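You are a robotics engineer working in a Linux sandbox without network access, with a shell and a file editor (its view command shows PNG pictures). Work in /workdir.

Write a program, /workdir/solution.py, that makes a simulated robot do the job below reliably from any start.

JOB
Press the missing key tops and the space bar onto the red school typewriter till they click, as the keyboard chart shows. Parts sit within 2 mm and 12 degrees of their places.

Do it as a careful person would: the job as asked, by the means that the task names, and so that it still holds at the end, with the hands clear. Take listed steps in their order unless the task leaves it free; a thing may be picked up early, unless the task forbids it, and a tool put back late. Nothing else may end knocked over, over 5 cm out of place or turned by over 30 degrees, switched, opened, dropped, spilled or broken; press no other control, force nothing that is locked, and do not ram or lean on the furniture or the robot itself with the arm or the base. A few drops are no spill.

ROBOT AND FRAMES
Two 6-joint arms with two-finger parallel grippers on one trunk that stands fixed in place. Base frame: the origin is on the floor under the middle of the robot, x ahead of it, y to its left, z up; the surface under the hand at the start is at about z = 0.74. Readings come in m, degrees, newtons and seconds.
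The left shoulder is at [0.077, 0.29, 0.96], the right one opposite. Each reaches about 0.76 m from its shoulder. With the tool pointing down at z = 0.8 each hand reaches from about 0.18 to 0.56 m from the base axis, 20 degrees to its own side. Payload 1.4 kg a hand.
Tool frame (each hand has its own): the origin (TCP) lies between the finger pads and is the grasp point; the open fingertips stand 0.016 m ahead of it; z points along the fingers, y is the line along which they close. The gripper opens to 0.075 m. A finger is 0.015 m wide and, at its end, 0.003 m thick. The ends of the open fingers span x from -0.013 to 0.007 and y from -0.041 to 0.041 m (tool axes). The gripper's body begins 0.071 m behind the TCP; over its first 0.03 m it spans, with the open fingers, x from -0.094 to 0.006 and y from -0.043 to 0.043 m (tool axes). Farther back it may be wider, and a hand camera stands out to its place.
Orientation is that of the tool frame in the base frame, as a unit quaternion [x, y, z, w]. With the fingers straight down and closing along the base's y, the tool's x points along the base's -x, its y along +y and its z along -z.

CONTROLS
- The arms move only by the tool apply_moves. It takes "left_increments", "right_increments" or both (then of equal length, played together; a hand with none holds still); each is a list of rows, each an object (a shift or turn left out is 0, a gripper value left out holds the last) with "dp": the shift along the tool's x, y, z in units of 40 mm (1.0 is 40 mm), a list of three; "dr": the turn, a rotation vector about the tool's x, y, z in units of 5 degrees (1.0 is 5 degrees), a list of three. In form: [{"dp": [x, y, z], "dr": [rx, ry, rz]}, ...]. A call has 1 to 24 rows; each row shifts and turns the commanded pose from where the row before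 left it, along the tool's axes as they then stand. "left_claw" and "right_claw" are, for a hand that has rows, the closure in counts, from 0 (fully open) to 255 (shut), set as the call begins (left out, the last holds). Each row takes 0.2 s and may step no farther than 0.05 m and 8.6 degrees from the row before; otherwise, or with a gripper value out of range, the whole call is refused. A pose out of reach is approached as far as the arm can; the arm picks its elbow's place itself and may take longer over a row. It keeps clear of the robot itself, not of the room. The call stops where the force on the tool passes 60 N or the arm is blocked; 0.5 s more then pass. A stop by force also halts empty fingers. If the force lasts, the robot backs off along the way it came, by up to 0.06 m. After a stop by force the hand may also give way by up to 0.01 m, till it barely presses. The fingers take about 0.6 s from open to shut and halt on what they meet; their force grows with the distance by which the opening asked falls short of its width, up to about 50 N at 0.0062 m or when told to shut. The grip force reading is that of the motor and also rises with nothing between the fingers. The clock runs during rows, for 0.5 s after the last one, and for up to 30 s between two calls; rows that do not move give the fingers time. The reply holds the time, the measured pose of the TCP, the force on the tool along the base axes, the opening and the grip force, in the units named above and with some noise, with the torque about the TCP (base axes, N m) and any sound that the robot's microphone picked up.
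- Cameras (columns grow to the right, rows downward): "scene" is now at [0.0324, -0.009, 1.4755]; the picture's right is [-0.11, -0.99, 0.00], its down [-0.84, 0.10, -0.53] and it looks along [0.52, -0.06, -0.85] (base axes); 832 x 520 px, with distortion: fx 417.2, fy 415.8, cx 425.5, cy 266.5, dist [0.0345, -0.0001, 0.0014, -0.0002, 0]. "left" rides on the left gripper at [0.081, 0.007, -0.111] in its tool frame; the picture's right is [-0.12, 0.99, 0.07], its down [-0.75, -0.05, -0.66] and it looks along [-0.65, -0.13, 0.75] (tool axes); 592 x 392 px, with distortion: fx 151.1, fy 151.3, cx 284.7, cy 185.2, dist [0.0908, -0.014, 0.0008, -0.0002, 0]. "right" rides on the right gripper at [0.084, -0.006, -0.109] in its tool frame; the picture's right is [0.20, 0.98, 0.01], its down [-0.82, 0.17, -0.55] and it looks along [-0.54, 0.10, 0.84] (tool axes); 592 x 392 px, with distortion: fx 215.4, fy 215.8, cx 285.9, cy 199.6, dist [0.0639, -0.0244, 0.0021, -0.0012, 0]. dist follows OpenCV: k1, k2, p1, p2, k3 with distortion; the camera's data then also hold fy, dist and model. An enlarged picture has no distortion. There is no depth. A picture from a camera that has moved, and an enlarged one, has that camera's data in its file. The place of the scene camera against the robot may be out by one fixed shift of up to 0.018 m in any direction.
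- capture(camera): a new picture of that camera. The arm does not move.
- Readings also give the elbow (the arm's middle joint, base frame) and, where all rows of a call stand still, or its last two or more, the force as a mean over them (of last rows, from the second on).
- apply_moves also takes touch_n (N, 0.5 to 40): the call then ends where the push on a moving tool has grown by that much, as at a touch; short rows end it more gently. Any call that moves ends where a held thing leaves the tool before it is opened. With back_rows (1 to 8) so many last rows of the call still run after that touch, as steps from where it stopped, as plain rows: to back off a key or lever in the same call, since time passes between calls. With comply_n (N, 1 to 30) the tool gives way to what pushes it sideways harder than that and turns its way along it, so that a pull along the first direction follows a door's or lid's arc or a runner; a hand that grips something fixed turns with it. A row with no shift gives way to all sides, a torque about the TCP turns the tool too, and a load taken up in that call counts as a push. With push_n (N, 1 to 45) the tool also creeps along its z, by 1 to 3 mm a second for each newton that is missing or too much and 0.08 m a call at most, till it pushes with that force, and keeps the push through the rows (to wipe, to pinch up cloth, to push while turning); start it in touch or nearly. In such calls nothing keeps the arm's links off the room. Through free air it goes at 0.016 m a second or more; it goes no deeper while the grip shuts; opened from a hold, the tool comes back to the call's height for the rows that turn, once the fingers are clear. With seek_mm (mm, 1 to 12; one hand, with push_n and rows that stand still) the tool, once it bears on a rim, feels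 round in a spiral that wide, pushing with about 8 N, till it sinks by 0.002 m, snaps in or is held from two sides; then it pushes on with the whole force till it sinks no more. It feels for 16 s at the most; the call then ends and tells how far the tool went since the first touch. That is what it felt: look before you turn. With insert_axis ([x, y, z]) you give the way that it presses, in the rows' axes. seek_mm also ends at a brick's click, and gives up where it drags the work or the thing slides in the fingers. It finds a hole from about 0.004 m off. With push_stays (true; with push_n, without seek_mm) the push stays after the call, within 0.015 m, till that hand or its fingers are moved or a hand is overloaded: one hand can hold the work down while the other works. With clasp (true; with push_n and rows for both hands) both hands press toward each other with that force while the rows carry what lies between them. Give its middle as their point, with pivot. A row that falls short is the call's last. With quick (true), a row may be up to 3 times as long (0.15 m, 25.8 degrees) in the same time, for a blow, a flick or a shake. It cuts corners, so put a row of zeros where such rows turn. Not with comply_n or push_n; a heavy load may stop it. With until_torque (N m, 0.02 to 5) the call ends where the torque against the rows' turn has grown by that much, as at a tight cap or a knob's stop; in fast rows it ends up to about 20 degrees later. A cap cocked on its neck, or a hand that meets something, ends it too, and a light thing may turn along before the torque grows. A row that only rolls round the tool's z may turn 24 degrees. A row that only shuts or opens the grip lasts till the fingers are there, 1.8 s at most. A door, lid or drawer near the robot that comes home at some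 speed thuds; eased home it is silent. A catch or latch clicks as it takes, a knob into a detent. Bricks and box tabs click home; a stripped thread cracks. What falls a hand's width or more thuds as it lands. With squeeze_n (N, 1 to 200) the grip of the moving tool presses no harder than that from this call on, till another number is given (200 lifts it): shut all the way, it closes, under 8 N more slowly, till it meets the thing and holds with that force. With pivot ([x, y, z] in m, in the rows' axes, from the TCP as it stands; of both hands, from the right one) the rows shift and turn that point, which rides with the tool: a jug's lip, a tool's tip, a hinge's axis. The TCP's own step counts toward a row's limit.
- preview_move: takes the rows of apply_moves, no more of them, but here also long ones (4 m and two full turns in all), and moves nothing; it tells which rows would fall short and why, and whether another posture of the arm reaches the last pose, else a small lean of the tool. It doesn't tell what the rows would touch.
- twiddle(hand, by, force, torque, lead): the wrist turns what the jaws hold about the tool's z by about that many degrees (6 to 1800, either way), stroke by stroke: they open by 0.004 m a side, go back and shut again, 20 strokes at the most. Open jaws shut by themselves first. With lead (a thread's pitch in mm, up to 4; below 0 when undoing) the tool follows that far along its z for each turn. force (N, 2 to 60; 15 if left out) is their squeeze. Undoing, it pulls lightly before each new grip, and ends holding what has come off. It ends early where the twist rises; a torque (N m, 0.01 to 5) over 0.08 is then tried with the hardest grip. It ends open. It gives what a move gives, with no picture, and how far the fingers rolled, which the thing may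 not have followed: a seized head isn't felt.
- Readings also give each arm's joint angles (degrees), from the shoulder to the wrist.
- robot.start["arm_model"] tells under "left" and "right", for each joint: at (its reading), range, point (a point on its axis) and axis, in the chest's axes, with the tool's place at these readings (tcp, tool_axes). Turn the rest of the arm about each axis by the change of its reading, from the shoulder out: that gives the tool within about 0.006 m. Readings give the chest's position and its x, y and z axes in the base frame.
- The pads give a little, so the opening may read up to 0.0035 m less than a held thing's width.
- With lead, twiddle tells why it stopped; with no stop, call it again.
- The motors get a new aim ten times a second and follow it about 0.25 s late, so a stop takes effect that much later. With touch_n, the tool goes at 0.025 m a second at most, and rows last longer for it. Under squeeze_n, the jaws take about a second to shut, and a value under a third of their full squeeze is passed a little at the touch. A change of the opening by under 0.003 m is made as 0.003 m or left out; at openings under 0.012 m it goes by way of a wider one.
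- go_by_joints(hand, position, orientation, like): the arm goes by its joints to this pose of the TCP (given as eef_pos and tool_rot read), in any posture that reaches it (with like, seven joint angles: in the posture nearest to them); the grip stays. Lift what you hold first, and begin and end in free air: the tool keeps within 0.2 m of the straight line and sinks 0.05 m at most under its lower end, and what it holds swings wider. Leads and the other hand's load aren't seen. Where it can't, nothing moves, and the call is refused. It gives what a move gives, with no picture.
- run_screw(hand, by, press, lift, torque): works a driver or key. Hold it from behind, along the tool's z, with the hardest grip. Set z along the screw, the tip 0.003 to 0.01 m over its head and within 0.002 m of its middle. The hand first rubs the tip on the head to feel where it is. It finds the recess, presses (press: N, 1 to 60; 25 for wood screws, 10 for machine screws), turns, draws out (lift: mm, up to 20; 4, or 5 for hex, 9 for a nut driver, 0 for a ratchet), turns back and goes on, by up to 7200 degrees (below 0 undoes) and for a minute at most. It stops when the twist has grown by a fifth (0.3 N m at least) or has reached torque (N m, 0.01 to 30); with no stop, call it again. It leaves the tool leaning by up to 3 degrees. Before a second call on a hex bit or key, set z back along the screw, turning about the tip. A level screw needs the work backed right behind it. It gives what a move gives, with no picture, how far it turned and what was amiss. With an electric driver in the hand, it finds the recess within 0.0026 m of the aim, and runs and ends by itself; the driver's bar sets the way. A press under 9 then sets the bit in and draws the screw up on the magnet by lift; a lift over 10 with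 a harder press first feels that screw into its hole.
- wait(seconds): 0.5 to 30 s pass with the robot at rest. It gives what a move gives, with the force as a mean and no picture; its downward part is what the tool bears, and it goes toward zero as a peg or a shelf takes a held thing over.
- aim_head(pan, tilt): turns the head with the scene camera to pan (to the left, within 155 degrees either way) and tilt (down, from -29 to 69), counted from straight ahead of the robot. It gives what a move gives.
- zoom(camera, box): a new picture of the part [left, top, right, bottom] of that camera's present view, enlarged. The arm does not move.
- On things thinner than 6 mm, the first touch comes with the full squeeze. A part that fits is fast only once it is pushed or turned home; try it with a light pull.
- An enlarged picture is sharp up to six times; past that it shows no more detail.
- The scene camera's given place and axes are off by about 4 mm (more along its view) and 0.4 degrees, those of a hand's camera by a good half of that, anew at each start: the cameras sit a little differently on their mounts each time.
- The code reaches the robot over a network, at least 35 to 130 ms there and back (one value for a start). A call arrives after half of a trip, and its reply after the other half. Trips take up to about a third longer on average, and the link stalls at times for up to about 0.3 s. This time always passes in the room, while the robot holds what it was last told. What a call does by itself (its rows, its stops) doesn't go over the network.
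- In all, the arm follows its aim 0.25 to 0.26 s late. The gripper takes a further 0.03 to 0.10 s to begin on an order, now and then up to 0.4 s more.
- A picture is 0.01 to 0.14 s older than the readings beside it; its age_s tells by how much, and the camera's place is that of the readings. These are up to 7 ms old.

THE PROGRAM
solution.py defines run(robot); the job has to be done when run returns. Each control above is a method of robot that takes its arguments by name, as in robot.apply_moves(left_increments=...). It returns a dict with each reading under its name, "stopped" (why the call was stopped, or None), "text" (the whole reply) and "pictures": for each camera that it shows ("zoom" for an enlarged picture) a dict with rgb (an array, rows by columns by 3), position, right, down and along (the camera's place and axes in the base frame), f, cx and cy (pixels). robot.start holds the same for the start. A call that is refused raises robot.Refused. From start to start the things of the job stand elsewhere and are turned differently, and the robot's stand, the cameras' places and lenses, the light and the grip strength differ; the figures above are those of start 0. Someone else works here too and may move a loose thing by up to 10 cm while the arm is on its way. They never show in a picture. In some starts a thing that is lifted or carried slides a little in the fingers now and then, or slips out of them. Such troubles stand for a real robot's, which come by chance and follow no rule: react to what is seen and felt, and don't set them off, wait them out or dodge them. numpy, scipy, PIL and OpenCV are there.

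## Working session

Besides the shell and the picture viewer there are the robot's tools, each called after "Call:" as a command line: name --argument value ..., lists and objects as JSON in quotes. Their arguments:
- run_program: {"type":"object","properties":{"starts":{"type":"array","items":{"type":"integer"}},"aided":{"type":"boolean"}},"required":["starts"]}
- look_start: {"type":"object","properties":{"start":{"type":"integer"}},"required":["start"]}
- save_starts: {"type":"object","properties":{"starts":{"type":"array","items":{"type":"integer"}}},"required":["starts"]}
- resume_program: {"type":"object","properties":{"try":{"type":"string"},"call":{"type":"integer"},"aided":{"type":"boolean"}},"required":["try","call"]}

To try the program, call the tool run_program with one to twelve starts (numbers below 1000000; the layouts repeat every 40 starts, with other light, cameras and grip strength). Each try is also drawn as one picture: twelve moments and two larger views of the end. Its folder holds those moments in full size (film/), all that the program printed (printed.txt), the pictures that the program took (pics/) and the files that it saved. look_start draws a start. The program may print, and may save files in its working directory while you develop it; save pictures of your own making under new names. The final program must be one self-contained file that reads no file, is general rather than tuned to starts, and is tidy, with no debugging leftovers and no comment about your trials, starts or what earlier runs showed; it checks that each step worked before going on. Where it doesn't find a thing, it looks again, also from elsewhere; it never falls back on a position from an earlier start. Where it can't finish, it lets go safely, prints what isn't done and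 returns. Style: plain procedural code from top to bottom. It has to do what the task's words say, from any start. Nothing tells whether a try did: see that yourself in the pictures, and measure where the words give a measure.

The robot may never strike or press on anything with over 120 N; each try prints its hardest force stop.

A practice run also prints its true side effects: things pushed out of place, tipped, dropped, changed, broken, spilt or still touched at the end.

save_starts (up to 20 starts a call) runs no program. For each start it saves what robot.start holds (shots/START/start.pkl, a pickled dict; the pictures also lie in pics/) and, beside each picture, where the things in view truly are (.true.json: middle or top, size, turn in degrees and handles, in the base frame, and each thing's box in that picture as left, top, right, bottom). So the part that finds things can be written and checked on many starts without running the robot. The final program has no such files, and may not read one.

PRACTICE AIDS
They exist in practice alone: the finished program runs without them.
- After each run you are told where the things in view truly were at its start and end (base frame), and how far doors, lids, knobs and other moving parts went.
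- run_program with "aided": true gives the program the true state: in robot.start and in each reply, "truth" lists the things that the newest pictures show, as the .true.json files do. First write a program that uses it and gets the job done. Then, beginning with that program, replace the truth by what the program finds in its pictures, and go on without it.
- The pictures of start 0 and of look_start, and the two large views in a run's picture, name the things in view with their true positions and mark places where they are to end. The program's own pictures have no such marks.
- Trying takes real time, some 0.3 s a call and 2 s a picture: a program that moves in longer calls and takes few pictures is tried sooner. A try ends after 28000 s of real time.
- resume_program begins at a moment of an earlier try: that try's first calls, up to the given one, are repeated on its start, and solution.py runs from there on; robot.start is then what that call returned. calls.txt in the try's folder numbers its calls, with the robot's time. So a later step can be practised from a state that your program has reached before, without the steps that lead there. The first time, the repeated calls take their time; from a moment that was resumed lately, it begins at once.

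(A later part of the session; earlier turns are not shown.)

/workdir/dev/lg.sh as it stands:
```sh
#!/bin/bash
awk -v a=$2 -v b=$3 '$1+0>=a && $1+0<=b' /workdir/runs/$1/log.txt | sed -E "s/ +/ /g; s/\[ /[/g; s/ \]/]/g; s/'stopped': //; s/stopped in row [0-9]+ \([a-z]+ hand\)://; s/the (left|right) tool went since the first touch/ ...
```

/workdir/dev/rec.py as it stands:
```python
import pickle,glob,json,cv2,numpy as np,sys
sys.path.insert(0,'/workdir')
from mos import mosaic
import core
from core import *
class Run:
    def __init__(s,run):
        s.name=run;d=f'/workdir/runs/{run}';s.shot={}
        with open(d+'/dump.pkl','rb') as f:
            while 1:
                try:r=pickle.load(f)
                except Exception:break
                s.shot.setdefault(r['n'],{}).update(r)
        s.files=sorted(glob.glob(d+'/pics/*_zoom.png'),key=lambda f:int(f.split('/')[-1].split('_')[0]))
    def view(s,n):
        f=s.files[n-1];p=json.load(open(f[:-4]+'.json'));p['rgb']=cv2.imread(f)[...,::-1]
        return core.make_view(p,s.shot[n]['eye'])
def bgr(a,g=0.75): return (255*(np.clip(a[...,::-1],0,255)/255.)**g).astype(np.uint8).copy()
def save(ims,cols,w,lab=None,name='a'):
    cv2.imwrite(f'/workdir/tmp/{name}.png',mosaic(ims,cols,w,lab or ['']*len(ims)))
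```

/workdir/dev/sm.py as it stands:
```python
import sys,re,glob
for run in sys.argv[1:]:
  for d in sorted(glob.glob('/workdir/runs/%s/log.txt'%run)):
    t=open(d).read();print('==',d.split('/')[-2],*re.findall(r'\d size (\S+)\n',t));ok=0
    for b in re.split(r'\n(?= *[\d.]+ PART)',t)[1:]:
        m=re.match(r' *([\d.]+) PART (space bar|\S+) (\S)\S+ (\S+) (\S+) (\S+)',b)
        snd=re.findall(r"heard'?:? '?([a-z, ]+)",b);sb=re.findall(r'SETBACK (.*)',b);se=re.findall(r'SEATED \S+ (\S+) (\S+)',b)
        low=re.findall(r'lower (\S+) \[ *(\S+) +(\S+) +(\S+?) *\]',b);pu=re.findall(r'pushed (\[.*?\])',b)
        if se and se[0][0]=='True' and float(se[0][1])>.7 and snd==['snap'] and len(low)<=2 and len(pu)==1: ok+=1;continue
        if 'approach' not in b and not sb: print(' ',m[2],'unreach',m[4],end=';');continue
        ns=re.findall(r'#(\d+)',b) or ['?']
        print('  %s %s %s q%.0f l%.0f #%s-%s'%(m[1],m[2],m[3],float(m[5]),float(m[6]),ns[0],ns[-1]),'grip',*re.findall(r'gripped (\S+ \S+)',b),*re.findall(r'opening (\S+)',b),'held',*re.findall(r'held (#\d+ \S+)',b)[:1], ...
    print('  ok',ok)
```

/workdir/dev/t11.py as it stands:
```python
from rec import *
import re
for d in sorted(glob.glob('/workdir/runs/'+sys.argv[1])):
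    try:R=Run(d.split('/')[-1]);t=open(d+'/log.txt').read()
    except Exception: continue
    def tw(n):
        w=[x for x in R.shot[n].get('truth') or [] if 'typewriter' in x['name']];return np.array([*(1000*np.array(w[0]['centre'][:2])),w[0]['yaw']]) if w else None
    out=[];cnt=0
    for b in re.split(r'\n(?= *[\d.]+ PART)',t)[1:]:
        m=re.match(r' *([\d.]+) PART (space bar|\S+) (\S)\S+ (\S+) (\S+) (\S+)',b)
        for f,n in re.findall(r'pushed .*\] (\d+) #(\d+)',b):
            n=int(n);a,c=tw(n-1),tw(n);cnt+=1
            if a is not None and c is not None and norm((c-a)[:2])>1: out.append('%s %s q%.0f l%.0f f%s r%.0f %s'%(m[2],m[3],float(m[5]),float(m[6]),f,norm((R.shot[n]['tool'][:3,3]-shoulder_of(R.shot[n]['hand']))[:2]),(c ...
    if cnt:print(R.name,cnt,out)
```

Call:
run_program --starts '[16,3,24,27,30,37,14,21,34,2008]' --aided true

```text
start 16: the program ran to its end; ended at 739 s after 720 calls; force stops 0; side effects: none; picture: runs/023_start16/film.png
truly, at the start (base frame, m): red school typewriter middle [0.69, 0.064, 0.814], turned -180.0 degrees; space bar middle [0.581, -0.265, 0.76], turned -94.0 degrees; letter a key top middle [0.458, -0.256, 0.76], turned -94.0 degrees; letter s key top middle [0.526, 0.384, 0.76], turned -100.0 degrees; letter d key top middle [0.437, 0.353, 0.76], turned -100.0 degrees; letter f key top middle [0.496, -0.305, 0.76], turned -94.0 degrees; letter g key top middle [0.47, 0.299, 0.76], turned -100.0 degrees; letter h key top middle [0.455, -0.302, 0.76], turned -94.0 degrees; letter j key top middle [0.499, -0.259, 0.76], turned -94.0 degrees; letter k key top middle [0.51, 0.292, 0.76], turned -100.0 degrees; letter l key top middle [0.486, 0.392, 0.76], turned -100.0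 degrees; letter z key top middle [0.429, 0.306, 0.76], turned -100.0 degrees; letter x key top middle [0.54, -0.262, 0.76], turned -94.0 degrees; letter c key top middle [0.503, -0.212, 0.76], turned -94.0 degrees; letter v key top middle [0.445, 0.399, 0.76], turned -100.0 degrees; letter b key top middle [0.544, -0.215, 0.76], turned -94.0 degrees
truly, at the end (base frame, m): red school typewriter middle [0.75, -0.061, 0.814], turned -126.0 degrees; space bar middle [0.642, -0.003, 0.773], turned -126.0 degrees; letter a key top middle [0.641, -0.038, 0.776], turned -126.0 degrees; letter s key top middle [0.526, 0.384, 0.76], turned -100.0 degrees; letter d key top middle [0.437, 0.353, 0.76], turned -100.0 degrees; letter f key top middle [0.496, -0.306, 0.76], turned -94.0 degrees; letter g key top middle [0.469, 0.299, 0.76], turned -100.0 degrees; letter h key top middle [0.455, -0.303, 0.76], turned -94.0 degrees; letter j key top middle [0.5, -0.259, 0.76], turned -94.0 degrees; letter k key top middle [0.65, -0.056, 0.785], turned -126.0 degrees; letter l key top middle [0.486, 0.392, 0.76], turned -100.0 degrees; letter z key top middle [0.704, 0.051, 0.776], turned -126.0 degrees; letter x key top middle [0.694, 0.036, 0.776], turned -126.0 degrees; letter c key top middle [0.6, -0.091, 0.772], turned -37.0 degrees; letter v key top middle [0.445, 0.399, 0.76], turned -100.0 degrees; letter b key top middle [0.632, -0.071, 0.785], turned -19.0 degrees
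Not fitted: SHIFT (its stem is taken)
Not fitted: M (it is no longer in its place)
Not fitted: B (the hand could not be brought to its place)
Not fitted: V (it is out of reach)
Not fitted: C (the hand could not be brought to its place)
Not fitted: SHIFT (it is out of reach)
Not fitted: L (it is out of reach)
Not fitted: J (it is out of reach)
Not fitted: H (it is no longer in its place)
Not fitted: G (it is out of reach)
Not fitted: F (it is no longer in its place)
Not fitted: D (it is out of reach)
Not fitted: S (it is out of reach)
Not fitted: A (it is out of reach)

start 3: the program ran to its end; ended at 1100 s after 1094 calls; force stops 9, the hardest at 70 N; side effects: none; picture: runs/023_start3/film.png
truly, at the start (base frame, m): red school typewriter middle [0.583, 0.052, 0.805], turned 175.0 degrees; space bar middle [0.459, -0.236, 0.753], turned 100.0 degrees; letter a key top middle [0.34, -0.256, 0.752], turned -80.0 degrees; letter s key top middle [0.417, 0.406, 0.752], turned -93.0 degrees; letter d key top middle [0.334, 0.365, 0.752], turned -93.0 degrees; letter f key top middle [0.387, -0.294, 0.752], turned -80.0 degrees; letter g key top middle [0.372, 0.317, 0.752], turned -93.0 degrees; letter h key top middle [0.348, -0.301, 0.752], turned -80.0 degrees; letter j key top middle [0.38, -0.249, 0.752], turned -80.0 degrees; letter k key top middle [0.412, 0.315, 0.752], turned -93.0 degrees; letter l key top middle [0.377, 0.408, 0.752], turned -93.0 degrees; letter z key top middle [0.332, 0.319, 0.752], turned -93.0 degrees; letter x key top middle [0.419, -0.242, 0.752], turned -80.0 degrees; letter c key top middle [0.372, -0.204, 0.752], turned -80.0 degrees; letter v key top middle [0.337, 0.411, 0.752], turned -93.0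 degrees; letter b key top middle [0.412, -0.197, 0.752], turned -80.0 degrees
truly, at the end (base frame, m): red school typewriter middle [0.518, 0.076, 0.805], turned -160.0 degrees; space bar middle [0.463, 0.182, 0.766], turned 20.0 degrees; letter a key top middle [0.34, -0.257, 0.752], turned -80.0 degrees; letter s key top middle [0.538, 0.171, 0.777], turned -159.0 degrees; letter d key top middle [0.522, 0.165, 0.777], turned -160.0 degrees; letter f key top middle [0.387, -0.294, 0.752], turned -80.0 degrees; letter g key top middle [0.489, 0.153, 0.777], turned -160.0 degrees; letter h key top middle [0.456, 0.141, 0.777], turned -160.0 degrees; letter j key top middle [0.379, -0.249, 0.752], turned -80.0 degrees; letter k key top middle [0.412, 0.315, 0.752], turned -93.0 degrees; letter l key top middle [0.377, 0.409, 0.752], turned -93.0 degrees; letter z key top middle [0.543, 0.192, 0.769], turned -160.0 degrees; letter x key top middle [0.442, 0.155, 0.768], turned -160.0 degrees; letter c key top middle [0.423, 0.129, 0.777], turned -160.0 degrees; letter v key top middle [0.492, 0.173, 0.769], turned -160.0 degrees; letter b key top middle [0.375, 0.131, 0.768], turned -160.0 degrees
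Not fitted: SHIFT (its stem is taken)
Not fitted: M (the hand could not be brought to its place)
Not fitted: B (lost from sight)
Not fitted: C (the hand could not be brought to its place)
Not fitted: X (lost from sight)
Not fitted: L (its stem is taken)
Not fitted: K (its stem is taken)
Not fitted: J (its stem is taken)
Not fitted: H (the hand could not be brought to its place)
Not fitted: F (it is out of reach)
Not fitted: A (it is out of reach)

start 24: the program ran to its end; ended at 864 s after 811 calls; force stops 0; side effects: none; picture: runs/023_start24/film.png
truly, at the start (base frame, m): red school typewriter middle [0.648, 0.129, 0.814], turned -99.0 degrees; space bar middle [0.629, -0.203, 0.763], turned -80.0 degrees; letter a key top middle [0.514, -0.223, 0.763], turned -80.0 degrees; letter s key top middle [0.531, 0.432, 0.763], turned -63.0 degrees; letter d key top middle [0.481, 0.357, 0.763], turned -63.0 degrees; letter f key top middle [0.56, -0.261, 0.763], turned -80.0 degrees; letter g key top middle [0.536, 0.335, 0.763], turned -63.0 degrees; letter h key top middle [0.522, -0.267, 0.763], turned -80.0 degrees; letter j key top middle [0.553, -0.217, 0.763], turned -80.0 degrees; letter k key top middle [0.571, 0.352, 0.763], turned -63.0 degrees; letter l key top middle [0.496, 0.414, 0.763], turned -63.0 degrees; letter z key top middle [0.501, 0.317, 0.763], turned -63.0 degrees; letter x key top middle [0.591, -0.21, 0.763], turned -80.0 degrees; letter c key top middle [0.545, -0.173, 0.763], turned -80.0 degrees; letter v key top middle [0.461, 0.397, 0.763], turned -63.0 degrees; letter b key top middle [0.583, -0.166, 0.763], turned -80.0 degrees
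truly, at the end (base frame, m): red school typewriter middle [0.622, 0.077, 0.814], turned -65.0 degrees; space bar middle [0.629, -0.203, 0.763], turned -80.0 degrees; letter a key top middle [0.552, -0.003, 0.778], turned -65.0 degrees; letter s key top middle [0.529, 0.088, 0.787], turned -66.0 degrees; letter d key top middle [0.536, 0.073, 0.787], turned -65.0 degrees; letter f key top middle [0.543, 0.058, 0.787], turned -65.0 degrees; letter g key top middle [0.551, 0.042, 0.787], turned -64.0 degrees; letter h key top middle [0.558, 0.027, 0.787], turned -65.0 degrees; letter j key top middle [0.565, 0.012, 0.787], turned -65.0 degrees; letter k key top middle [0.572, -0.004, 0.787], turned -64.0 degrees; letter l key top middle [0.579, -0.019, 0.787], turned -65.0 degrees; letter z key top middle [0.509, 0.091, 0.778], turned -61.0 degrees; letter x key top middle [0.516, 0.076, 0.778], turned -65.0 degrees; letter c key top middle [0.523, 0.06, 0.778], turned -66.0 degrees; letter v key top middle [0.53, 0.044, 0.778], turned -61.0 degrees; letter b key top middle [0.538, 0.029, 0.778], turned -67.0 degrees
Not fitted: space bar (it is out of reach)
Not fitted: M (its stem is taken)
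Not fitted: A (the hand could not be brought to its place)

start 27: the program ran to its end; ended at 1041 s after 1014 calls; force stops 1, the hardest at 63 N; side effects: none; picture: runs/023_start27/film.png
truly, at the start (base frame, m): red school typewriter middle [0.668, 0.001, 0.809], turned -179.0 degrees; space bar middle [0.574, -0.316, 0.756], turned 87.0 degrees; letter s key top middle [0.536, 0.303, 0.755], turned -100.0 degrees; letter d key top middle [0.448, 0.271, 0.755], turned -100.0 degrees; letter f key top middle [0.49, -0.358, 0.755], turned -93.0 degrees; letter g key top middle [0.48, 0.218, 0.755], turned -100.0 degrees; letter h key top middle [0.449, -0.356, 0.755], turned -93.0 degrees; letter k key top middle [0.52, 0.211, 0.755], turned -100.0 degrees; letter z key top middle [0.44, 0.225, 0.755], turned -100.0 degrees; letter b key top middle [0.536, -0.268, 0.755], turned -93.0 degrees; letter n key top middle [0.528, 0.257, 0.755], turned -100.0 degrees; letter m key top middle [0.454, -0.263, 0.755], turned -93.0 degrees; shift key top middle [0.488, 0.264, 0.755], turned -100.0 degrees; shift key top middle [0.531, -0.361, 0.755], turned -93.0 degrees; key top rack middle [0.485, 0.264, 0.744], turned -100.0 degrees; key top rack middle [0.504, -0.313, 0.744], turned -93.0 degrees
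truly, at the end (base frame, m): red school typewriter middle [0.6, -0.007, 0.809], turned -150.0 degrees; space bar middle [0.527, 0.09, 0.769], turned 30.0 degrees; letter s key top middle [0.604, 0.092, 0.781], turned -151.0 degrees; letter d key top middle [0.589, 0.083, 0.781], turned -151.0 degrees; letter f key top middle [0.512, 0.039, 0.78], turned -149.0 degrees; letter g key top middle [0.558, 0.065, 0.781], turned -150.0 degrees; letter h key top middle [0.542, 0.057, 0.781], turned -152.0 degrees; letter j key top middle [0.527, 0.048, 0.781], turned -150.0 degrees; letter z key top middle [0.605, 0.113, 0.772], turned -150.0 degrees; letter c key top middle [0.574, 0.095, 0.772], turned -150.0 degrees; letter v key top middle [0.558, 0.086, 0.772], turned -149.0 degrees; letter b key top middle [0.527, -0.257, 0.755], turned -99.0 degrees; letter n key top middle [0.527, 0.069, 0.772], turned -150.0 degrees; letter m key top middle [0.511, 0.06, 0.772], turned -149.0 degrees; shift key top middle [0.622, 0.124, 0.772], turned -150.0 degrees; shift key top middle [0.512, -0.348, 0.755], turned -99.0 degrees
Not fitted: SHIFT (its stem is taken)
Not fitted: B (it is out of reach)
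Not fitted: X (the hand could not be brought to its place)
Not fitted: L (its stem is taken)
Not fitted: K (its stem is taken)
Not fitted: F (the hand could not be brought to its place)
Not fitted: A (lost from sight)

start 30: the program ran to its end; ended at 907 s after 810 calls; force stops 0; side effects: none; picture: runs/023_start30/film.png
truly, at the start (base frame, m): red school typewriter middle [0.637, 0.102, 0.821], turned -66.0 degrees; space bar middle [0.603, -0.268, 0.769], turned 76.0 degrees; letter a key top middle [0.486, -0.24, 0.768], turned -104.0 degrees; letter s key top middle [0.535, 0.41, 0.768], turned -95.0 degrees; letter d key top middle [0.451, 0.371, 0.768], turned -95.0 degrees; letter f key top middle [0.514, -0.294, 0.768], turned -104.0 degrees; letter g key top middle [0.487, 0.322, 0.768], turned -95.0 degrees; letter h key top middle [0.475, -0.285, 0.768], turned -104.0 degrees; letter j key top middle [0.525, -0.25, 0.768], turned -104.0 degrees; letter k key top middle [0.527, 0.318, 0.768], turned -95.0 degrees; letter l key top middle [0.495, 0.413, 0.768], turned -95.0 degrees; letter z key top middle [0.447, 0.325, 0.768], turned -95.0 degrees; letter x key top middle [0.564, -0.259, 0.768], turned -104.0 degrees; letter c key top middle [0.536, -0.205, 0.768], turned -104.0 degrees; letter v key top middle [0.455, 0.416, 0.768], turned -95.0 degrees; letter b key top middle [0.575, -0.214, 0.768], turned -104.0 degrees
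truly, at the end (base frame, m): red school typewriter middle [0.591, 0.115, 0.821], turned -75.0 degrees; space bar middle [0.48, 0.07, 0.782], turned 105.0 degrees; letter a key top middle [0.506, 0.047, 0.785], turned -75.0 degrees; letter s key top middle [0.498, 0.144, 0.793], turned -75.0 degrees; letter d key top middle [0.503, 0.127, 0.793], turned -75.0 degrees; letter f key top middle [0.507, 0.11, 0.793], turned -76.0 degrees; letter g key top middle [0.512, 0.093, 0.793], turned -75.0 degrees; letter h key top middle [0.516, 0.077, 0.793], turned -75.0 degrees; letter j key top middle [0.521, 0.06, 0.793], turned -75.0 degrees; letter k key top middle [0.525, 0.043, 0.793], turned -74.0 degrees; letter l key top middle [0.53, 0.026, 0.793], turned -77.0 degrees; letter z key top middle [0.478, 0.151, 0.785], turned -71.0 degrees; letter x key top middle [0.483, 0.133, 0.785], turned -75.0 degrees; letter c key top middle [0.487, 0.116, 0.785], turned -75.0 degrees; letter v key top middle [0.492, 0.099, 0.785], turned -75.0 degrees; letter b key top middle [0.496, 0.082, 0.785], turned -76.0 degrees
Not fitted: M (its stem is taken)
Not fitted: A (the hand could not be brought to its place)

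start 37: the program ran to its end; ended at 570 s after 597 calls; force stops 1, the hardest at 63 N; side effects: none; picture: runs/023_start37/film.png
truly, at the start (base frame, m): red school typewriter middle [0.653, -0.027, 0.809], turned 179.0 degrees; space bar middle [0.495, -0.315, 0.756], turned 88.0 degrees; letter a key top middle [0.373, -0.31, 0.755], turned -92.0 degrees; letter s key top middle [0.502, 0.298, 0.755], turned -107.0 degrees; letter d key top middle [0.41, 0.277, 0.755], turned -107.0 degrees; letter f key top middle [0.412, -0.358, 0.755], turned -92.0 degrees; letter g key top middle [0.435, 0.221, 0.755], turned -107.0 degrees; letter h key top middle [0.371, -0.356, 0.755], turned -92.0 degrees; letter j key top middle [0.414, -0.312, 0.755], turned -92.0 degrees; letter k key top middle [0.474, 0.209, 0.755], turned -107.0 degrees; letter l key top middle [0.463, 0.31, 0.755], turned -107.0 degrees; letter z key top middle [0.397, 0.233, 0.755], turned -107.0 degrees; letter x key top middle [0.454, -0.313, 0.755], turned -92.0 degrees; letter c key top middle [0.415, -0.265, 0.755], turned -92.0 degrees; letter v key top middle [0.424, 0.322, 0.755], turned -107.0 degrees; letter b key top middle [0.456, -0.267, 0.755], turned -92.0 degrees
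truly, at the end (base frame, m): red school typewriter middle [0.709, -0.074, 0.809], turned -154.0 degrees; space bar middle [0.643, 0.028, 0.77], turned 26.0 degrees; letter a key top middle [0.373, -0.31, 0.755], turned -92.0 degrees; letter d key top middle [0.41, 0.277, 0.755], turned -107.0 degrees; letter f key top middle [0.412, -0.358, 0.755], turned -92.0 degrees; letter h key top middle [0.371, -0.356, 0.755], turned -92.0 degrees; letter j key top middle [0.64, -0.015, 0.781], turned -158.0 degrees; letter k key top middle [0.625, -0.002, 0.772], turned -154.0 degrees; letter l key top middle [0.463, 0.31, 0.755], turned -107.0 degrees; letter z key top middle [0.397, 0.233, 0.755], turned -107.0 degrees; letter x key top middle [0.454, -0.313, 0.755], turned -92.0 degrees; letter c key top middle [0.416, -0.265, 0.755], turned -92.0 degrees; letter v key top middle [0.424, 0.322, 0.755], turned -107.0 degrees; letter b key top middle [0.56, -0.033, 0.772], turned -154.0 degrees; letter n key top middle [0.641, 0.006, 0.772], turned -155.0 degrees; letter m key top middle [0.608, -0.03, 0.781], turned -154.0 degrees
Not fitted: space bar (the hand could not be brought to its place)
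Not fitted: SHIFT (its stem is taken)
Not fitted: M (the hand could not be brought to its place)
Not fitted: B (it is out of reach)
Not fitted: V (it is out of reach)
Not fitted: C (it is out of reach)
Not fitted: X (it is out of reach)
Not fitted: Z (it is out of reach)
Not fitted: SHIFT (it is out of reach)
Not fitted: L (it is out of reach)
Not fitted: K (lost from sight)
Not fitted: H (it is out of reach)
Not fitted: G (it is out of reach)
Not fitted: F (it is out of reach)
Not fitted: D (it is out of reach)
Not fitted: S (it is out of reach)
Not fitted: A (it is out of reach)

start 14: the program ran to its end; ended at 985 s after 890 calls; force stops 8, the hardest at 70 N; side effects: none; picture: runs/023_start14/film.png
truly, at the start (base frame, m): red school typewriter middle [0.458, 0.035, 0.818], turned -180.0 degrees; space bar middle [0.481, -0.205, 0.764], turned -90.0 degrees; letter a key top middle [0.358, -0.205, 0.764], turned -90.0 degrees; letter s key top middle [0.51, 0.39, 0.764], turned -101.0 degrees; letter d key top middle [0.42, 0.359, 0.764], turned -101.0 degrees; letter f key top middle [0.399, -0.252, 0.764], turned -90.0 degrees; letter g key top middle [0.452, 0.305, 0.764], turned -101.0 degrees; letter h key top middle [0.358, -0.252, 0.764], turned -90.0 degrees; letter j key top middle [0.399, -0.205, 0.764], turned -90.0 degrees; letter k key top middle [0.492, 0.297, 0.764], turned -101.0 degrees; letter l key top middle [0.47, 0.398, 0.764], turned -101.0 degrees; letter z key top middle [0.411, 0.313, 0.764], turned -101.0 degrees; letter c key top middle [0.399, -0.158, 0.764], turned -90.0 degrees; letter v key top middle [0.43, 0.406, 0.764], turned -101.0 degrees; letter b key top middle [0.44, -0.158, 0.764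], turned -90.0 degrees; letter n key top middle [0.501, 0.344, 0.764], turned -101.0 degrees
truly, at the end (base frame, m): red school typewriter middle [0.458, 0.035, 0.818], turned -180.0 degrees; space bar middle [0.442, 0.156, 0.778], turned -180.0 degrees; letter a key top middle [0.529, 0.119, 0.789], turned 179.0 degrees; letter s key top middle [0.511, 0.119, 0.789], turned -178.0 degrees; letter d key top middle [0.493, 0.119, 0.789], turned 180.0 degrees; letter f key top middle [0.475, 0.118, 0.789], turned -180.0 degrees; letter g key top middle [0.457, 0.119, 0.789], turned -179.0 degrees; letter h key top middle [0.439, 0.118, 0.789], turned 178.0 degrees; letter j key top middle [0.421, 0.118, 0.789], turned 178.0 degrees; letter k key top middle [0.493, 0.297, 0.764], turned -101.0 degrees; letter l key top middle [0.471, 0.397, 0.764], turned -101.0 degrees; letter z key top middle [0.522, 0.137, 0.781], turned -179.0 degrees; letter x key top middle [0.403, 0.118, 0.789], turned 175.0 degrees; letter c key top middle [0.385, 0.118, 0.789], turned -180.0 degrees; letter v key top middle [0.468, 0.137, 0.781], turned 180.0 degrees; letter b key top middle [0.339, 0.137, 0.78], turned -180.0 degrees
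Not fitted: SHIFT (its stem is taken)
Not fitted: B (lost from sight)
Not fitted: C (the hand could not be brought to its place)
Not fitted: X (the hand could not be brought to its place)
Not fitted: L (its stem is taken)
Not fitted: K (its stem is taken)

start 21: the program ran to its end; ended at 875 s after 840 calls; force stops 0; side effects: none; picture: runs/023_start21/film.png
truly, at the start (base frame, m): red school typewriter middle [0.631, -0.053, 0.815], turned -75.0 degrees; space bar middle [0.587, -0.366, 0.764], turned -106.0 degrees; letter a key top middle [0.472, -0.334, 0.763], turned -106.0 degrees; letter s key top middle [0.54, 0.269, 0.763], turned -90.0 degrees; letter d key top middle [0.461, 0.223, 0.763], turned -90.0 degrees; letter f key top middle [0.498, -0.388, 0.763], turned -106.0 degrees; letter g key top middle [0.501, 0.177, 0.763], turned -90.0 degrees; letter h key top middle [0.46, -0.378, 0.763], turned -106.0 degrees; letter j key top middle [0.51, -0.344, 0.763], turned -106.0 degrees; letter k key top middle [0.541, 0.178, 0.763], turned -90.0 degrees; letter l key top middle [0.501, 0.268, 0.763], turned -90.0 degrees; letter z key top middle [0.461, 0.177, 0.763], turned -90.0 degrees; letter x key top middle [0.548, -0.355, 0.763], turned -106.0 degrees; letter c key top middle [0.522, -0.301, 0.763], turned -106.0 degrees; letter v key top middle [0.461, 0.268, 0.763], turned -90.0 degrees; letter b key top middle [0.561, -0.311, 0.763], turned -106.0 degrees
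truly, at the end (base frame, m): red school typewriter middle [0.612, -0.036, 0.815], turned -83.0 degrees; space bar middle [0.497, -0.065, 0.777], turned -83.0 degrees; letter a key top middle [0.524, 0.022, 0.788], turned -83.0 degrees; letter s key top middle [0.526, 0.005, 0.788], turned -83.0 degrees; letter d key top middle [0.528, -0.012, 0.788], turned -83.0 degrees; letter f key top middle [0.53, -0.029, 0.788], turned -85.0 degrees; letter g key top middle [0.532, -0.046, 0.788], turned -83.0 degrees; letter h key top middle [0.534, -0.064, 0.788], turned -82.0 degrees; letter j key top middle [0.536, -0.081, 0.788], turned -83.0 degrees; letter k key top middle [0.538, -0.098, 0.788], turned -83.0 degrees; letter l key top middle [0.54, -0.115, 0.788], turned -83.0 degrees; letter z key top middle [0.507, 0.014, 0.779], turned -85.0 degrees; letter x key top middle [0.509, -0.003, 0.779], turned -83.0 degrees; letter c key top middle [0.511, -0.021, 0.779], turned -83.0 degrees; letter v key top middle [0.513, -0.038, 0.779], turned -84.0 degrees; letter b key top middle [0.515, -0.056, 0.779], turned -84.0 degrees

start 34: the program ran to its end; ended at 853 s after 717 calls; force stops 0; side effects: none; picture: runs/023_start34/film.png
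truly, at the start (base frame, m): red school typewriter middle [0.513, 0.058, 0.811], turned -26.0 degrees; space bar middle [0.523, -0.252, 0.756], turned 84.0 degrees; letter a key top middle [0.398, -0.238, 0.756], turned -96.0 degrees; letter s key top middle [0.502, 0.394, 0.756], turned -86.0 degrees; letter d key top middle [0.422, 0.34, 0.756], turned -86.0 degrees; letter f key top middle [0.435, -0.29, 0.756], turned -96.0 degrees; letter g key top middle [0.467, 0.296, 0.756], turned -86.0 degrees; letter h key top middle [0.393, -0.286, 0.756], turned -96.0 degrees; letter j key top middle [0.44, -0.243, 0.756], turned -96.0 degrees; letter k key top middle [0.509, 0.299, 0.756], turned -86.0 degrees; letter l key top middle [0.461, 0.391, 0.756], turned -86.0 degrees; letter z key top middle [0.426, 0.293, 0.756], turned -86.0 degrees; letter x key top middle [0.481, -0.248, 0.756], turned -96.0 degrees; letter c key top middle [0.445, -0.196, 0.756], turned -96.0 degrees; letter v key top middle [0.419, 0.388, 0.756], turned -86.0 degrees; letter b key top middle [0.487, -0.2, 0.756], turned -96.0 degrees
truly, at the end (base frame, m): red school typewriter middle [0.515, 0.051, 0.811], turned -24.0 degrees; space bar middle [0.479, -0.068, 0.77], turned -24.0 degrees; letter a key top middle [0.415, 0.002, 0.782], turned -24.0 degrees; letter s key top middle [0.368, -0.117, 0.74], turned -128.0 degrees; letter d key top middle [0.448, -0.013, 0.782], turned -23.0 degrees; letter f key top middle [0.465, -0.02, 0.782], turned -26.0 degrees; letter g key top middle [0.481, -0.027, 0.782], turned -24.0 degrees; letter h key top middle [0.498, -0.035, 0.782], turned -24.0 degrees; letter j key top middle [0.514, -0.042, 0.782], turned -24.0 degrees; letter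 k key top middle [0.531, -0.049, 0.782], turned -24.0 degrees; letter l key top middle [0.548, -0.056, 0.782], turned -24.0 degrees; letter z key top middle [0.413, -0.017, 0.773], turned -24.0 degrees; letter x key top middle [0.43, -0.025, 0.773], turned -24.0 degrees; letter c key top middle [0.447, -0.032, 0.773], turned -24.0 degrees; letter v key top middle [0.464, -0.04, 0.773], turned -24.0 degrees; letter b key top middle [0.481, -0.047, 0.773], turned -25.0 degrees
Not fitted: S (it slipped from the fingers)

start 2008: the program ran to its end; ended at 999 s after 983 calls; force stops 0; side effects: none; picture: runs/023_start2008/film.png
truly, at the start (base frame, m): red school typewriter middle [0.666, -0.088, 0.821], turned -105.0 degrees; space bar middle [0.566, -0.379, 0.769], turned -100.0 degrees; letter a key top middle [0.448, -0.358, 0.769], turned -100.0 degrees; letter s key top middle [0.603, 0.231, 0.769], turned -102.0 degrees; letter d key top middle [0.515, 0.203, 0.769], turned -102.0 degrees; letter f key top middle [0.479, -0.41, 0.769], turned -100.0 degrees; letter g key top middle [0.545, 0.15, 0.769], turned -102.0 degrees; letter h key top middle [0.44, -0.402, 0.769], turned -100.0 degrees; letter j key top middle [0.488, -0.365, 0.769], turned -100.0 degrees; letter k key top middle [0.584, 0.142, 0.769], turned -102.0 degrees; letter l key top middle [0.564, 0.239, 0.769], turned -102.0 degrees; letter z key top middle [0.506, 0.158, 0.769], turned -102.0 degrees; letter x key top middle [0.527, -0.372, 0.769], turned -100.0 degrees; letter c key top middle [0.496, -0.32, 0.769], turned -100.0 degrees; letter v key top middle [0.524, 0.247, 0.769], turned -102.0 degrees; letter b key top middle [0.535, -0.327, 0.769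], turned -100.0 degrees
truly, at the end (base frame, m): red school typewriter middle [0.604, -0.081, 0.821], turned -105.0 degrees; space bar middle [0.486, -0.066, 0.783], turned -105.0 degrees; letter a key top middle [0.543, 0.006, 0.793], turned -105.0 degrees; letter s key top middle [0.538, -0.011, 0.793], turned -104.0 degrees; letter d key top middle [0.534, -0.028, 0.794], turned -99.0 degrees; letter f key top middle [0.529, -0.044, 0.793], turned -104.0 degrees; letter g key top middle [0.525, -0.061, 0.793], turned -104.0 degrees; letter h key top middle [0.521, -0.078, 0.793], turned -107.0 degrees; letter j key top middle [0.516, -0.095, 0.793], turned -104.0 degrees; letter k key top middle [0.512, -0.112, 0.793], turned -105.0 degrees; letter l key top middle [0.508, -0.129, 0.793], turned -105.0 degrees; letter z key top middle [0.524, 0.005, 0.785], turned -104.0 degrees; letter x key top middle [0.519, -0.012, 0.785], turned -105.0 degrees; letter c key top middle [0.515, -0.03, 0.785], turned -104.0 degrees; letter v key top middle [0.51, -0.047, 0.785], turned -104.0 degrees; letter b key top middle [0.506, -0.064, 0.785], turned -105.0 degrees
Not fitted: space bar (it was not found)
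```

```bash
cd /workdir && for s in 16 3 24 27 30 37 21 2008; do echo "== $s"; dev/lg.sh 023_start$s 0 2000 175 | grep -E "STROKES|handle|dragged|eased|slid" | head -16; done
```

```text
== 16
 53.6 STROKES [683.66 53.85 752.12] -178.12 [('left', 9, 38), ('left', 2, 7)] 10.83
 67.3 at handle [1.91 0.31 -2.95] [2.6, -0.5, -0.9] #49 (1, 1, 0, 0, 22.67) None
 70.2 handle 9.8 [0.8, 0.1, 1.3]
 75.0 dragged [10.69 -0.74 -1.53] [0.79 2.74 0.79] 9.8 [3.8, -0.8, -2.1] [-0.18, -0.04, -0.16]
 75.9 eased 9.8 [-1.1, 1.5, 0.5] [-0.02, -0.05, -0.02]
 79.7 slid [589.92 43.71 750.06] -141.81 #50 (19, 19, 0, 0, 0.09) [-0.5, 1.7, 4.4] ([0.599, 0.048, 0.814], -143.0)
 116.7 released [-2.0, -0.8, 0.5] 19.0 0.1
 164.2 released [2.2, 2.0, -0.2] 17.4 0.1
 275.9 released [-1.4, -0.6, 0.4] 17.9 0.0
 375.0 released [-2.2, -1.0, 0.3] 16.8 0.2
 434.2 released [2.6, -1.0, 0.5] 17.6 0.0
 491.6 released [2.2, 1.3, 0.4] 16.8 0.1
 579.3 released [-1.1, 0.8, -0.1] 17.9 0.1
 623.0 released [-2.5, 1.6, 0.3] 18.8 0.2
 663.6 released [-2.3, 1.2, 1.8] 18.8 0.0
 721.4 released [0.1, -0.2, 0.8] 17.9 0.0
== 3
 45.3 STROKES [573.61 41.38 730.76] 169.31 [('left', 7, 29), ('left', 4, 15), ('right', 10, 37)] 9.34
 58.6 at handle [0.3 -0.07 -0.2] [-1.1, 0.7, 0.5] #42 (1, 1, 0, 0, 22.67) None
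 61.5 handle 9.6 [-0.7, 0.1, 0.7]
 65.5 dragged [-4.34 -17. 1.38] [4.54 -0.52 0.33] 9.9 [6.2, -5.4, -0.9] [0.31, -0.03, -0.37]
 66.4 eased 9.9 [-1.3, -1.4, 3.2] [0.16, 0.17, 0.04]
 70.1 slid [499.98 70.62 730.22] -163.64 #43 (19, 19, 0, 0, 0.09) [-1.4, 0.7, -2.1] ([0.518, 0.077, 0.805], -160.0)
 108.7 released [0.3, -0.5, -0.5] 17.4 0.1
 183.4 released [0.0, 0.4, 0.3] 16.5 0.0
 233.0 released [0.0, 0.7, -0.8] 16.5 0.0
 277.6 released [0.8, 0.5, -0.2] 17.4 0.1
 305.0 released [0.4, 2.3, 0.1] 17.1 0.1
 363.7 released [-1.8, 1.8, 3.5] 16.5 0.0
 477.4 released [-0.8, -1.0, 0.6] 17.4 0.1
 598.1 released [-1.5, -1.2, 2.6] 15.0 0.1
 712.5 released [-1.1, -0.2, -0.3] 16.2 0.1
 826.7 released [-1.1, 0.4, 0.5] 17.7 0.1
== 24
 58.5 STROKES [657.92 122.06 729.06] -97.41 [('left', 6, 22)] 11.38
 81.4 at handle [0.02 -0.52 -1.36] [0.9, -0.1, -0.2] #52 (0, 0, 0, 0, inf) None
 84.3 handle 9.3 [0.2, 0.0, 1.3]
 87.9 dragged [6.79 9.63 -0.14] [-2.4 1.51 1.33] 9.9 [6.2, 1.6, -0.6] [0.03, 0.3, -0.28]
 88.9 eased 9.9 [2.8, 0.0, -1.0] [-0.14, 0.39, -0.23]
 92.7 slid [591.53 85.86 745.22] -75.6 #53 (20, 21, 0, 0, 0.13) [-2.6, 1.4, 2.4] ([0.593, 0.092, 0.814], -77.0)
 126.8 released [-0.5, -1.1, 0.5] 18.0 0.1
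 230.8 released [0.2, 0.1, 0.5] 20.3 0.1
 274.9 released [-0.4, 0.4, 0.5] 17.7 0.1
 316.9 released [2.0, 0.6, -0.1] 18.0 0.0
 358.4 released [-1.8, 1.6, -0.3] 18.0 0.1
 398.8 released [-1.4, 1.3, 0.4] 18.0 0.0
 435.6 released [-1.3, -1.2, 0.8] 18.0 0.0
 471.0 released [1.4, 0.7, 0.6] 18.0 0.1
 505.3 released [0.0, -0.6, 1.1] 17.1 0.0
 542.9 released [-0.4, -0.4, 0.1] 16.8 0.0
== 27
 45.4 STROKES [650.43 2.85 732.96] -177.71 [('left', 7, 30)] 9.29
 59.4 at handle [-0.23 -0.3 -0.77] [0.8, 0.2, -0.2] #42 (1, 1, 0, 0, 22.66) None
 62.3 handle 9.7 [0.8, 0.2, 2.8]
 66.3 dragged [-13.63 -4.29 9.3] [0.74 -3.37 -0.38] 10.6 [10.1, 2.5, 0.1] [0.15, -0.05, -0.46]
 67.4 eased 10.4 [2.7, 1.2, -0.8] [0.17, 0.12, -0.3]
 71.2 slid [606.56 -5.37 733.27] -155.03 #43 (19, 19, 0, 0, 0.07) [-0.3, 1.6, -4.6] ([0.612, -0.003, 0.809], -156.0)
 71.2 STROKES [606.56 -5.37 733.27] -155.03 [('left', 2, 9)] 11.0
 79.9 at handle [-0.44 0.23 -0.27] [-0.2, 0.8, 0.0] #49 (0, 0, 0, 0, inf) None
 82.8 handle 9.7 [-0.4, -1.7, 2.1]
 84.8 dragged [-9. -1.43 6.92] [0.58 -2.62 1.85] 9.7 [5.3, 3.7, -1.9] [0.25, -0.01, -0.72]
 85.9 eased 9.6 [2.5, 0.8, 0.3] [-0.02, 0.15, -0.11]
 89.6 slid [594.23 -8.88 733.72] -149.46 #50 (18, 19, 0, 0, 0.08) [-0.1, 0.1, 2.1] ([0.6, -0.006, 0.809], -150.0)
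 125.0 released [0.9, 2.4, 0.1] 16.5 0.2
 180.7 at handle [-0.59 0.56 0.4] [-1.7, 0.2, 0.3] #87 (12, 12, 63, 63, 0.06) [0.9, 0.0, 0.2]
 183.6 handle 8.4 [1.6, 0.3, 0.3]
 185.3 dragged [-4.53 -3.12 2.06] [0.56 -0.72 -0.01] 7.8 [2.3, -0.3, -0.3] [0.07, 0.0, 0.07]
== 30
 65.4 STROKES [637.67 95.54 739.35] -66.4 [('left', 5, -11)] 11.06
 79.8 at handle [-0. -0.13 0.07] [0.6, 0.0, 0.1] #50 (0, 0, 0, 0, inf) None
 82.9 handle 9.6 [-0.7, 1.4, -0.5]
 86.2 dragged [0.69 37.09 -3.33] [-8.41 1.17 4.8] 10.6 [11.6, 1.4, -0.5] [-0.09, 0.06, -0.08]
 87.6 eased 10.6 [-1.0, 1.7, 0.2] [-0.11, 0.12, -0.11]
 95.5 slid [587.81 114.71 745.06] -75.23 #52 (24, 24, 0, 0, 0.11) [-6.9, -0.5, -13.8] ([0.591, 0.115, 0.821], -75.0)
 130.2 released [-1.5, -1.2, 0.5] 18.4 0.2
 184.5 released [0.3, 1.2, 0.7] 18.6 0.0
 299.7 released [-1.3, -1.2, 0.2] 20.8 0.6
 345.2 released [0.2, -0.4, 1.1] 18.6 0.0
 394.0 released [0.4, 1.7, 0.5] 18.6 0.0
 437.5 released [-0.3, 0.4, 1.4] 18.6 0.1
 477.4 released [-0.4, -1.6, 0.4] 18.6 0.2
 513.3 released [1.0, 2.4, -0.1] 18.4 0.0
 551.4 released [0.3, 0.4, 1.7] 18.4 0.0
 583.8 released [-1.0, 0.7, -0.5] 21.0 0.0
== 37
 71.8 STROKES [683.14 -32.65 762.06] 178.86 [('left', 10, 43), ('left', 4, 16)] 18.5
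 91.3 at handle [-1.13 0.67 -0.07] [3.4, -2.5, -0.6] #81 (0, 0, 0, 0, inf) None
 94.2 handle 9.6 [0.3, 0.2, 0.4]
 99.3 dragged [11.95 -2.39 -1.76] [1.08 3.17 -0.24] 9.9 [2.3, -2.8, -2.0] [-0.14, 0.01, -0.22]
 100.3 eased 9.9 [0.2, 0.8, -0.8] [-0.07, -0.08, -0.14]
 104.0 slid [590.51 -83.9 749.9] -141.03 #82 (10, 11, 0, 0, 0.1) [6.1, 0.8, 3.9] ([0.61, -0.058, 0.809], -139.0)
 138.5 released [-0.8, -0.3, -0.2] 18.8 0.1
 253.0 released [0.3, 1.1, 0.5] 16.2 0.1
 286.4 released [-0.3, 0.7, -0.1] 17.7 0.0
 383.8 released [-1.3, 0.4, 1.4] 18.6 0.0
 438.6 released [-1.2, 0.8, 3.9] 15.7 0.1
 549.3 released [-3.3, -1.1, 0.8] 18.0 0.1
== 21
 39.4 STROKES [645.13 -39.72 718.31] -71.5 [('left', 5, -11)] 5.7
 58.6 at handle [0.07 -0.37 -1.41] [-2.0, 1.4, 0.7] #32 (0, 0, 0, 0, inf) None
 61.5 handle 9.5 [-0.6, 2.6, -0.3]
 64.7 dragged [-6.89 60.12 -7.09] [-13.87 -0.06 7.19] 10.3 [22.3, -0.8, -10.8] [0.05, -0.05, 0.04]
 66.6 eased 10.1 [0.2, 1.2, -1.6] [0.01, 0.06, 0.03]
 74.0 slid [612.1 -25.65 736.25] -80.11 #34 (24, 24, 0, 0, 0.14) [0.6, 5.8, -27.5] ([0.612, -0.036, 0.815], -83.0)
 105.3 released [1.5, 0.6, 0.8] 18.5 0.0
 123.5 at handle [1.26 -0.67 -2.35] [1.9, -0.1, -1.6] #57 (11, 12, 63, 63, 0.06) [-1.2, 0.2, 0.4]
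 126.6 handle 7.6 [-0.4, -0.1, 0.6]
 128.4 dragged [-3.11 -0.21 1.06] [0.04 -0.81 0.13] 7.6 [2.8, -1.6, 1.0] [0.14, 0.0, 0.05]
 129.1 eased 7.6 [-2.6, -1.1, 2.1] [0.05, -0.03, -0.03]
 132.8 slid [495.28 -321.51 767.73] -103.83 #58 (11, 14, 61, 61, 0.06) [3.1, 0.9, -0.3] ([0.612, -0.036, 0.815], -83.0)
 154.2 released [1.0, 0.8, -0.5] 18.7 0.0
 193.4 released [1.8, -1.3, 0.0] 17.5 0.1
 223.1 released [-0.2, -0.5, 0.8] 17.5 0.1
 263.4 released [-0.1, 0.1, -0.4] 18.4 0.0
== 2008
 45.1 STROKES [689.49 -89.85 759.63] -101.41 [('right', 6, -1)] 8.66
 58.8 at handle [0.22 0.48 -0.04] [-1.3, -0.4, 0.7] #40 (1, 1, 0, 0, 22.98) None
 61.8 handle 9.5 [-2.6, -0.3, 1.3]
 65.6 dragged [0.42 -51.98 -8.77] [12.86 2.43 -6.3] 9.1 [12.7, -3.0, -2.7] [-0.1, -0.17, 0.03]
 67.3 eased 8.7 [-0.3, -1.4, 1.1] [0.05, 0.16, 0.06]
 74.8 slid [602.01 -101. 744.26] -99.56 #42 (21, 21, 0, 0, 0.19) [16.5, -0.0, -29.4] ([0.604, -0.081, 0.821], -105.0)
 101.8 released [1.3, 0.9, 0.3] 18.6 0.0
 122.3 at handle [-0.22 -0.01 -0.56] [-1.0, -0.4, 0.3] #67 (12, 12, 62, 62, 0.05) [0.0, 0.2, 0.4]
 125.4 handle 7.6 [1.0, 0.5, -0.5]
 127.2 dragged [-3.17 -3.32 0.79] [0.85 -0.6 0.48] 7.6 [1.7, -1.5, -0.2] [0.04, 0.02, -0.06]
 127.9 eased 7.6 [1.7, -0.6, -0.4] [0.04, -0.09, -0.08]
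 131.7 slid [467.6 -341.76 767.69] -96.73 #68 (14, 14, 59, 59, 0.05) [3.8, -2.5, -0.6] ([0.604, -0.081, 0.821], -105.0)
 166.0 released [-2.1, -0.3, 0.4] 18.6 0.0
 327.6 released [0.8, -0.7, 1.2] 20.9 0.0
 374.9 released [0.1, 1.3, 0.5] 18.6 0.1
 427.6 released [-0.5, 0.5, 0.6] 18.2 0.2
```

```bash
cd /workdir/dev && python3 t11.py '023*' | cut -c1-600; cd ..; python3 dev/sm.py 023_start34 023_start21 023_start2008 023_start30 023_start24 | grep -v "#?-?" | cut -c1-230
```

```text
023_start14 14 []
023_start16 5 ['X l q0 l36 f20 r613 [ 15. -11.  -4.]', 'Z l q0 l40 f20 r670 [12. -8. -4.]', 'K l q0 l40 f20 r665 [ 14. -12.   1.]', 'N l q0 l40 f20 r674 [ 18. -11.   1.]']
023_start2008 33 []
023_start21 19 []
023_start24 18 []
023_start27 17 []
023_start3 15 []
023_start30 20 []
023_start34 20 []
023_start37 7 ['space bar r q90 l30 f20 r559 [ 1.  1. -1.]', 'space bar r q90 l30 f30 r614 [ 36.  20. -11.]', 'space bar l q90 l35 f30 r569 [ 9.  0. -2.]', 'space bar l q90 l35 f40 r611 [26. -3. -6.]', 'J r q90 l35 f20 r644 [ 9.  3. -2.]']
== 023_start34 0.9645
  space bar unreach 35.0;  86.8 space bar r q90 l10 #34-53 grip 14.7 14.47 held #39 14.2 low 0:3.6 0:1.4 push 3 snap 1
  786.9 S l q-90 l10 #320-324 grip 12.6 12.54 0.0 held low push 0  the hand did not get there it slipped from the fingers
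  ok 17
== 023_start21 0.9603
  A unreach 35.0;  164.8 L l q0 l28 #74-86 grip 13.5 13.73 held #80 13.5 low 0:2.1 push 0 
  231.7 N l q0 l28 #103-117 grip 13.1 13.73 held #109 13.1 low 0:1.1 push 0 
  305.0 K l q0 l28 #136-149 grip 13.3 13.73 held #144 13.3 low 0:2.1 push 0 
  ok 19
== 023_start2008 0.9566
  131.7 space bar r q90 l15 #69-100 grip 14.1 14.35 held #81 13.7 low 0:3.2 push 3  1
  196.3 space bar r q90 l15 #101-109 grip held low push 3  1
  217.3 space bar r q90 l15 #110-119 grip held low push 3  1
  239.4 space bar r q90 l15 #120-130 grip held low push 3  1
  263.2 space bar r q90 l15 #131-140 grip held low push 3  1
  L unreach 35.0;  L unreach 35.0;  385.2 N l q0 l36 #181-206 grip 13.7 13.68 held #190 13.3 low 0:5.1 0:5.0 0:3.7 0:1.4 push 1 snap 0.95
  905.9 D l q0 l32 #428-453 grip 13.3 13.68 held #435 13.3 low 0:4.2 0:3.3 0:3.8 0:1.2 push 1 snap 0.95
  957.1 S l q0 l32 #454-472 grip 13.7 13.68 held #461 13.7 low 0:4.9 0:0.1 push 1 snap,pop, pop,snap 0.98
  ok 15
== 023_start30 0.9651
  space bar unreach 12.6;  103.3 space bar r q90 l35 #54-76 grip 14.0 14.48 held #60 13.6 low 0:3.2 push 3 snap 1
  159.1 A r q0 l32 #77-87 grip 13.6 13.8 held #82 13.6 low 0:3.6 0:1.1 push 0 
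  186.4 A l q0 l28 #88-97 grip held low push 0  the hand could not be brought to its place
  213.7 A l q0 l28 #98-107 grip held low push 0  the hand could not be brought to its place
  232.9 A l q0 l28 #108-117 grip held low push 0  the hand could not be brought to its place
  251.9 A l q0 l28 #118-127 grip held low push 0  the hand could not be brought to its place
  784.7 F r q0 l40 #345-361 grip 13.6 13.8 held #350 13.6 low 0:2.2 push 2 snap 0.98
  ok 15
== 023_start24 0.9162
  A unreach 19.29;  101.3 A r q0 l28 #55-67 grip 13.3 13.1 held #61 13.0 low 0:3.2 push 0 
  128.7 A l q0 l28 #68-77 grip held low push 0  lost from sight
  154.8 A l q0 l28 #78-88 grip held low push 0  the hand could not be brought to its place
  174.7 A l q0 l36 #89-98 grip held low push 0  the hand could not be brought to its place
  327.6 V l q0 l28 #154-173 grip 13.3 13.1 held #160 13.0 low 0:1.8 push 2 snap 0.97
  375.9 L l q0 l28 #174-184 grip 13.0 13.1 held #179 13.0 low 0:3.4 0:2.1 push 0 
  516.0 Z l q0 l28 #241-258 grip 12.8 13.1 held #246 12.8 low 0:1.2 push 2 snap 0.97
  ok 14
```

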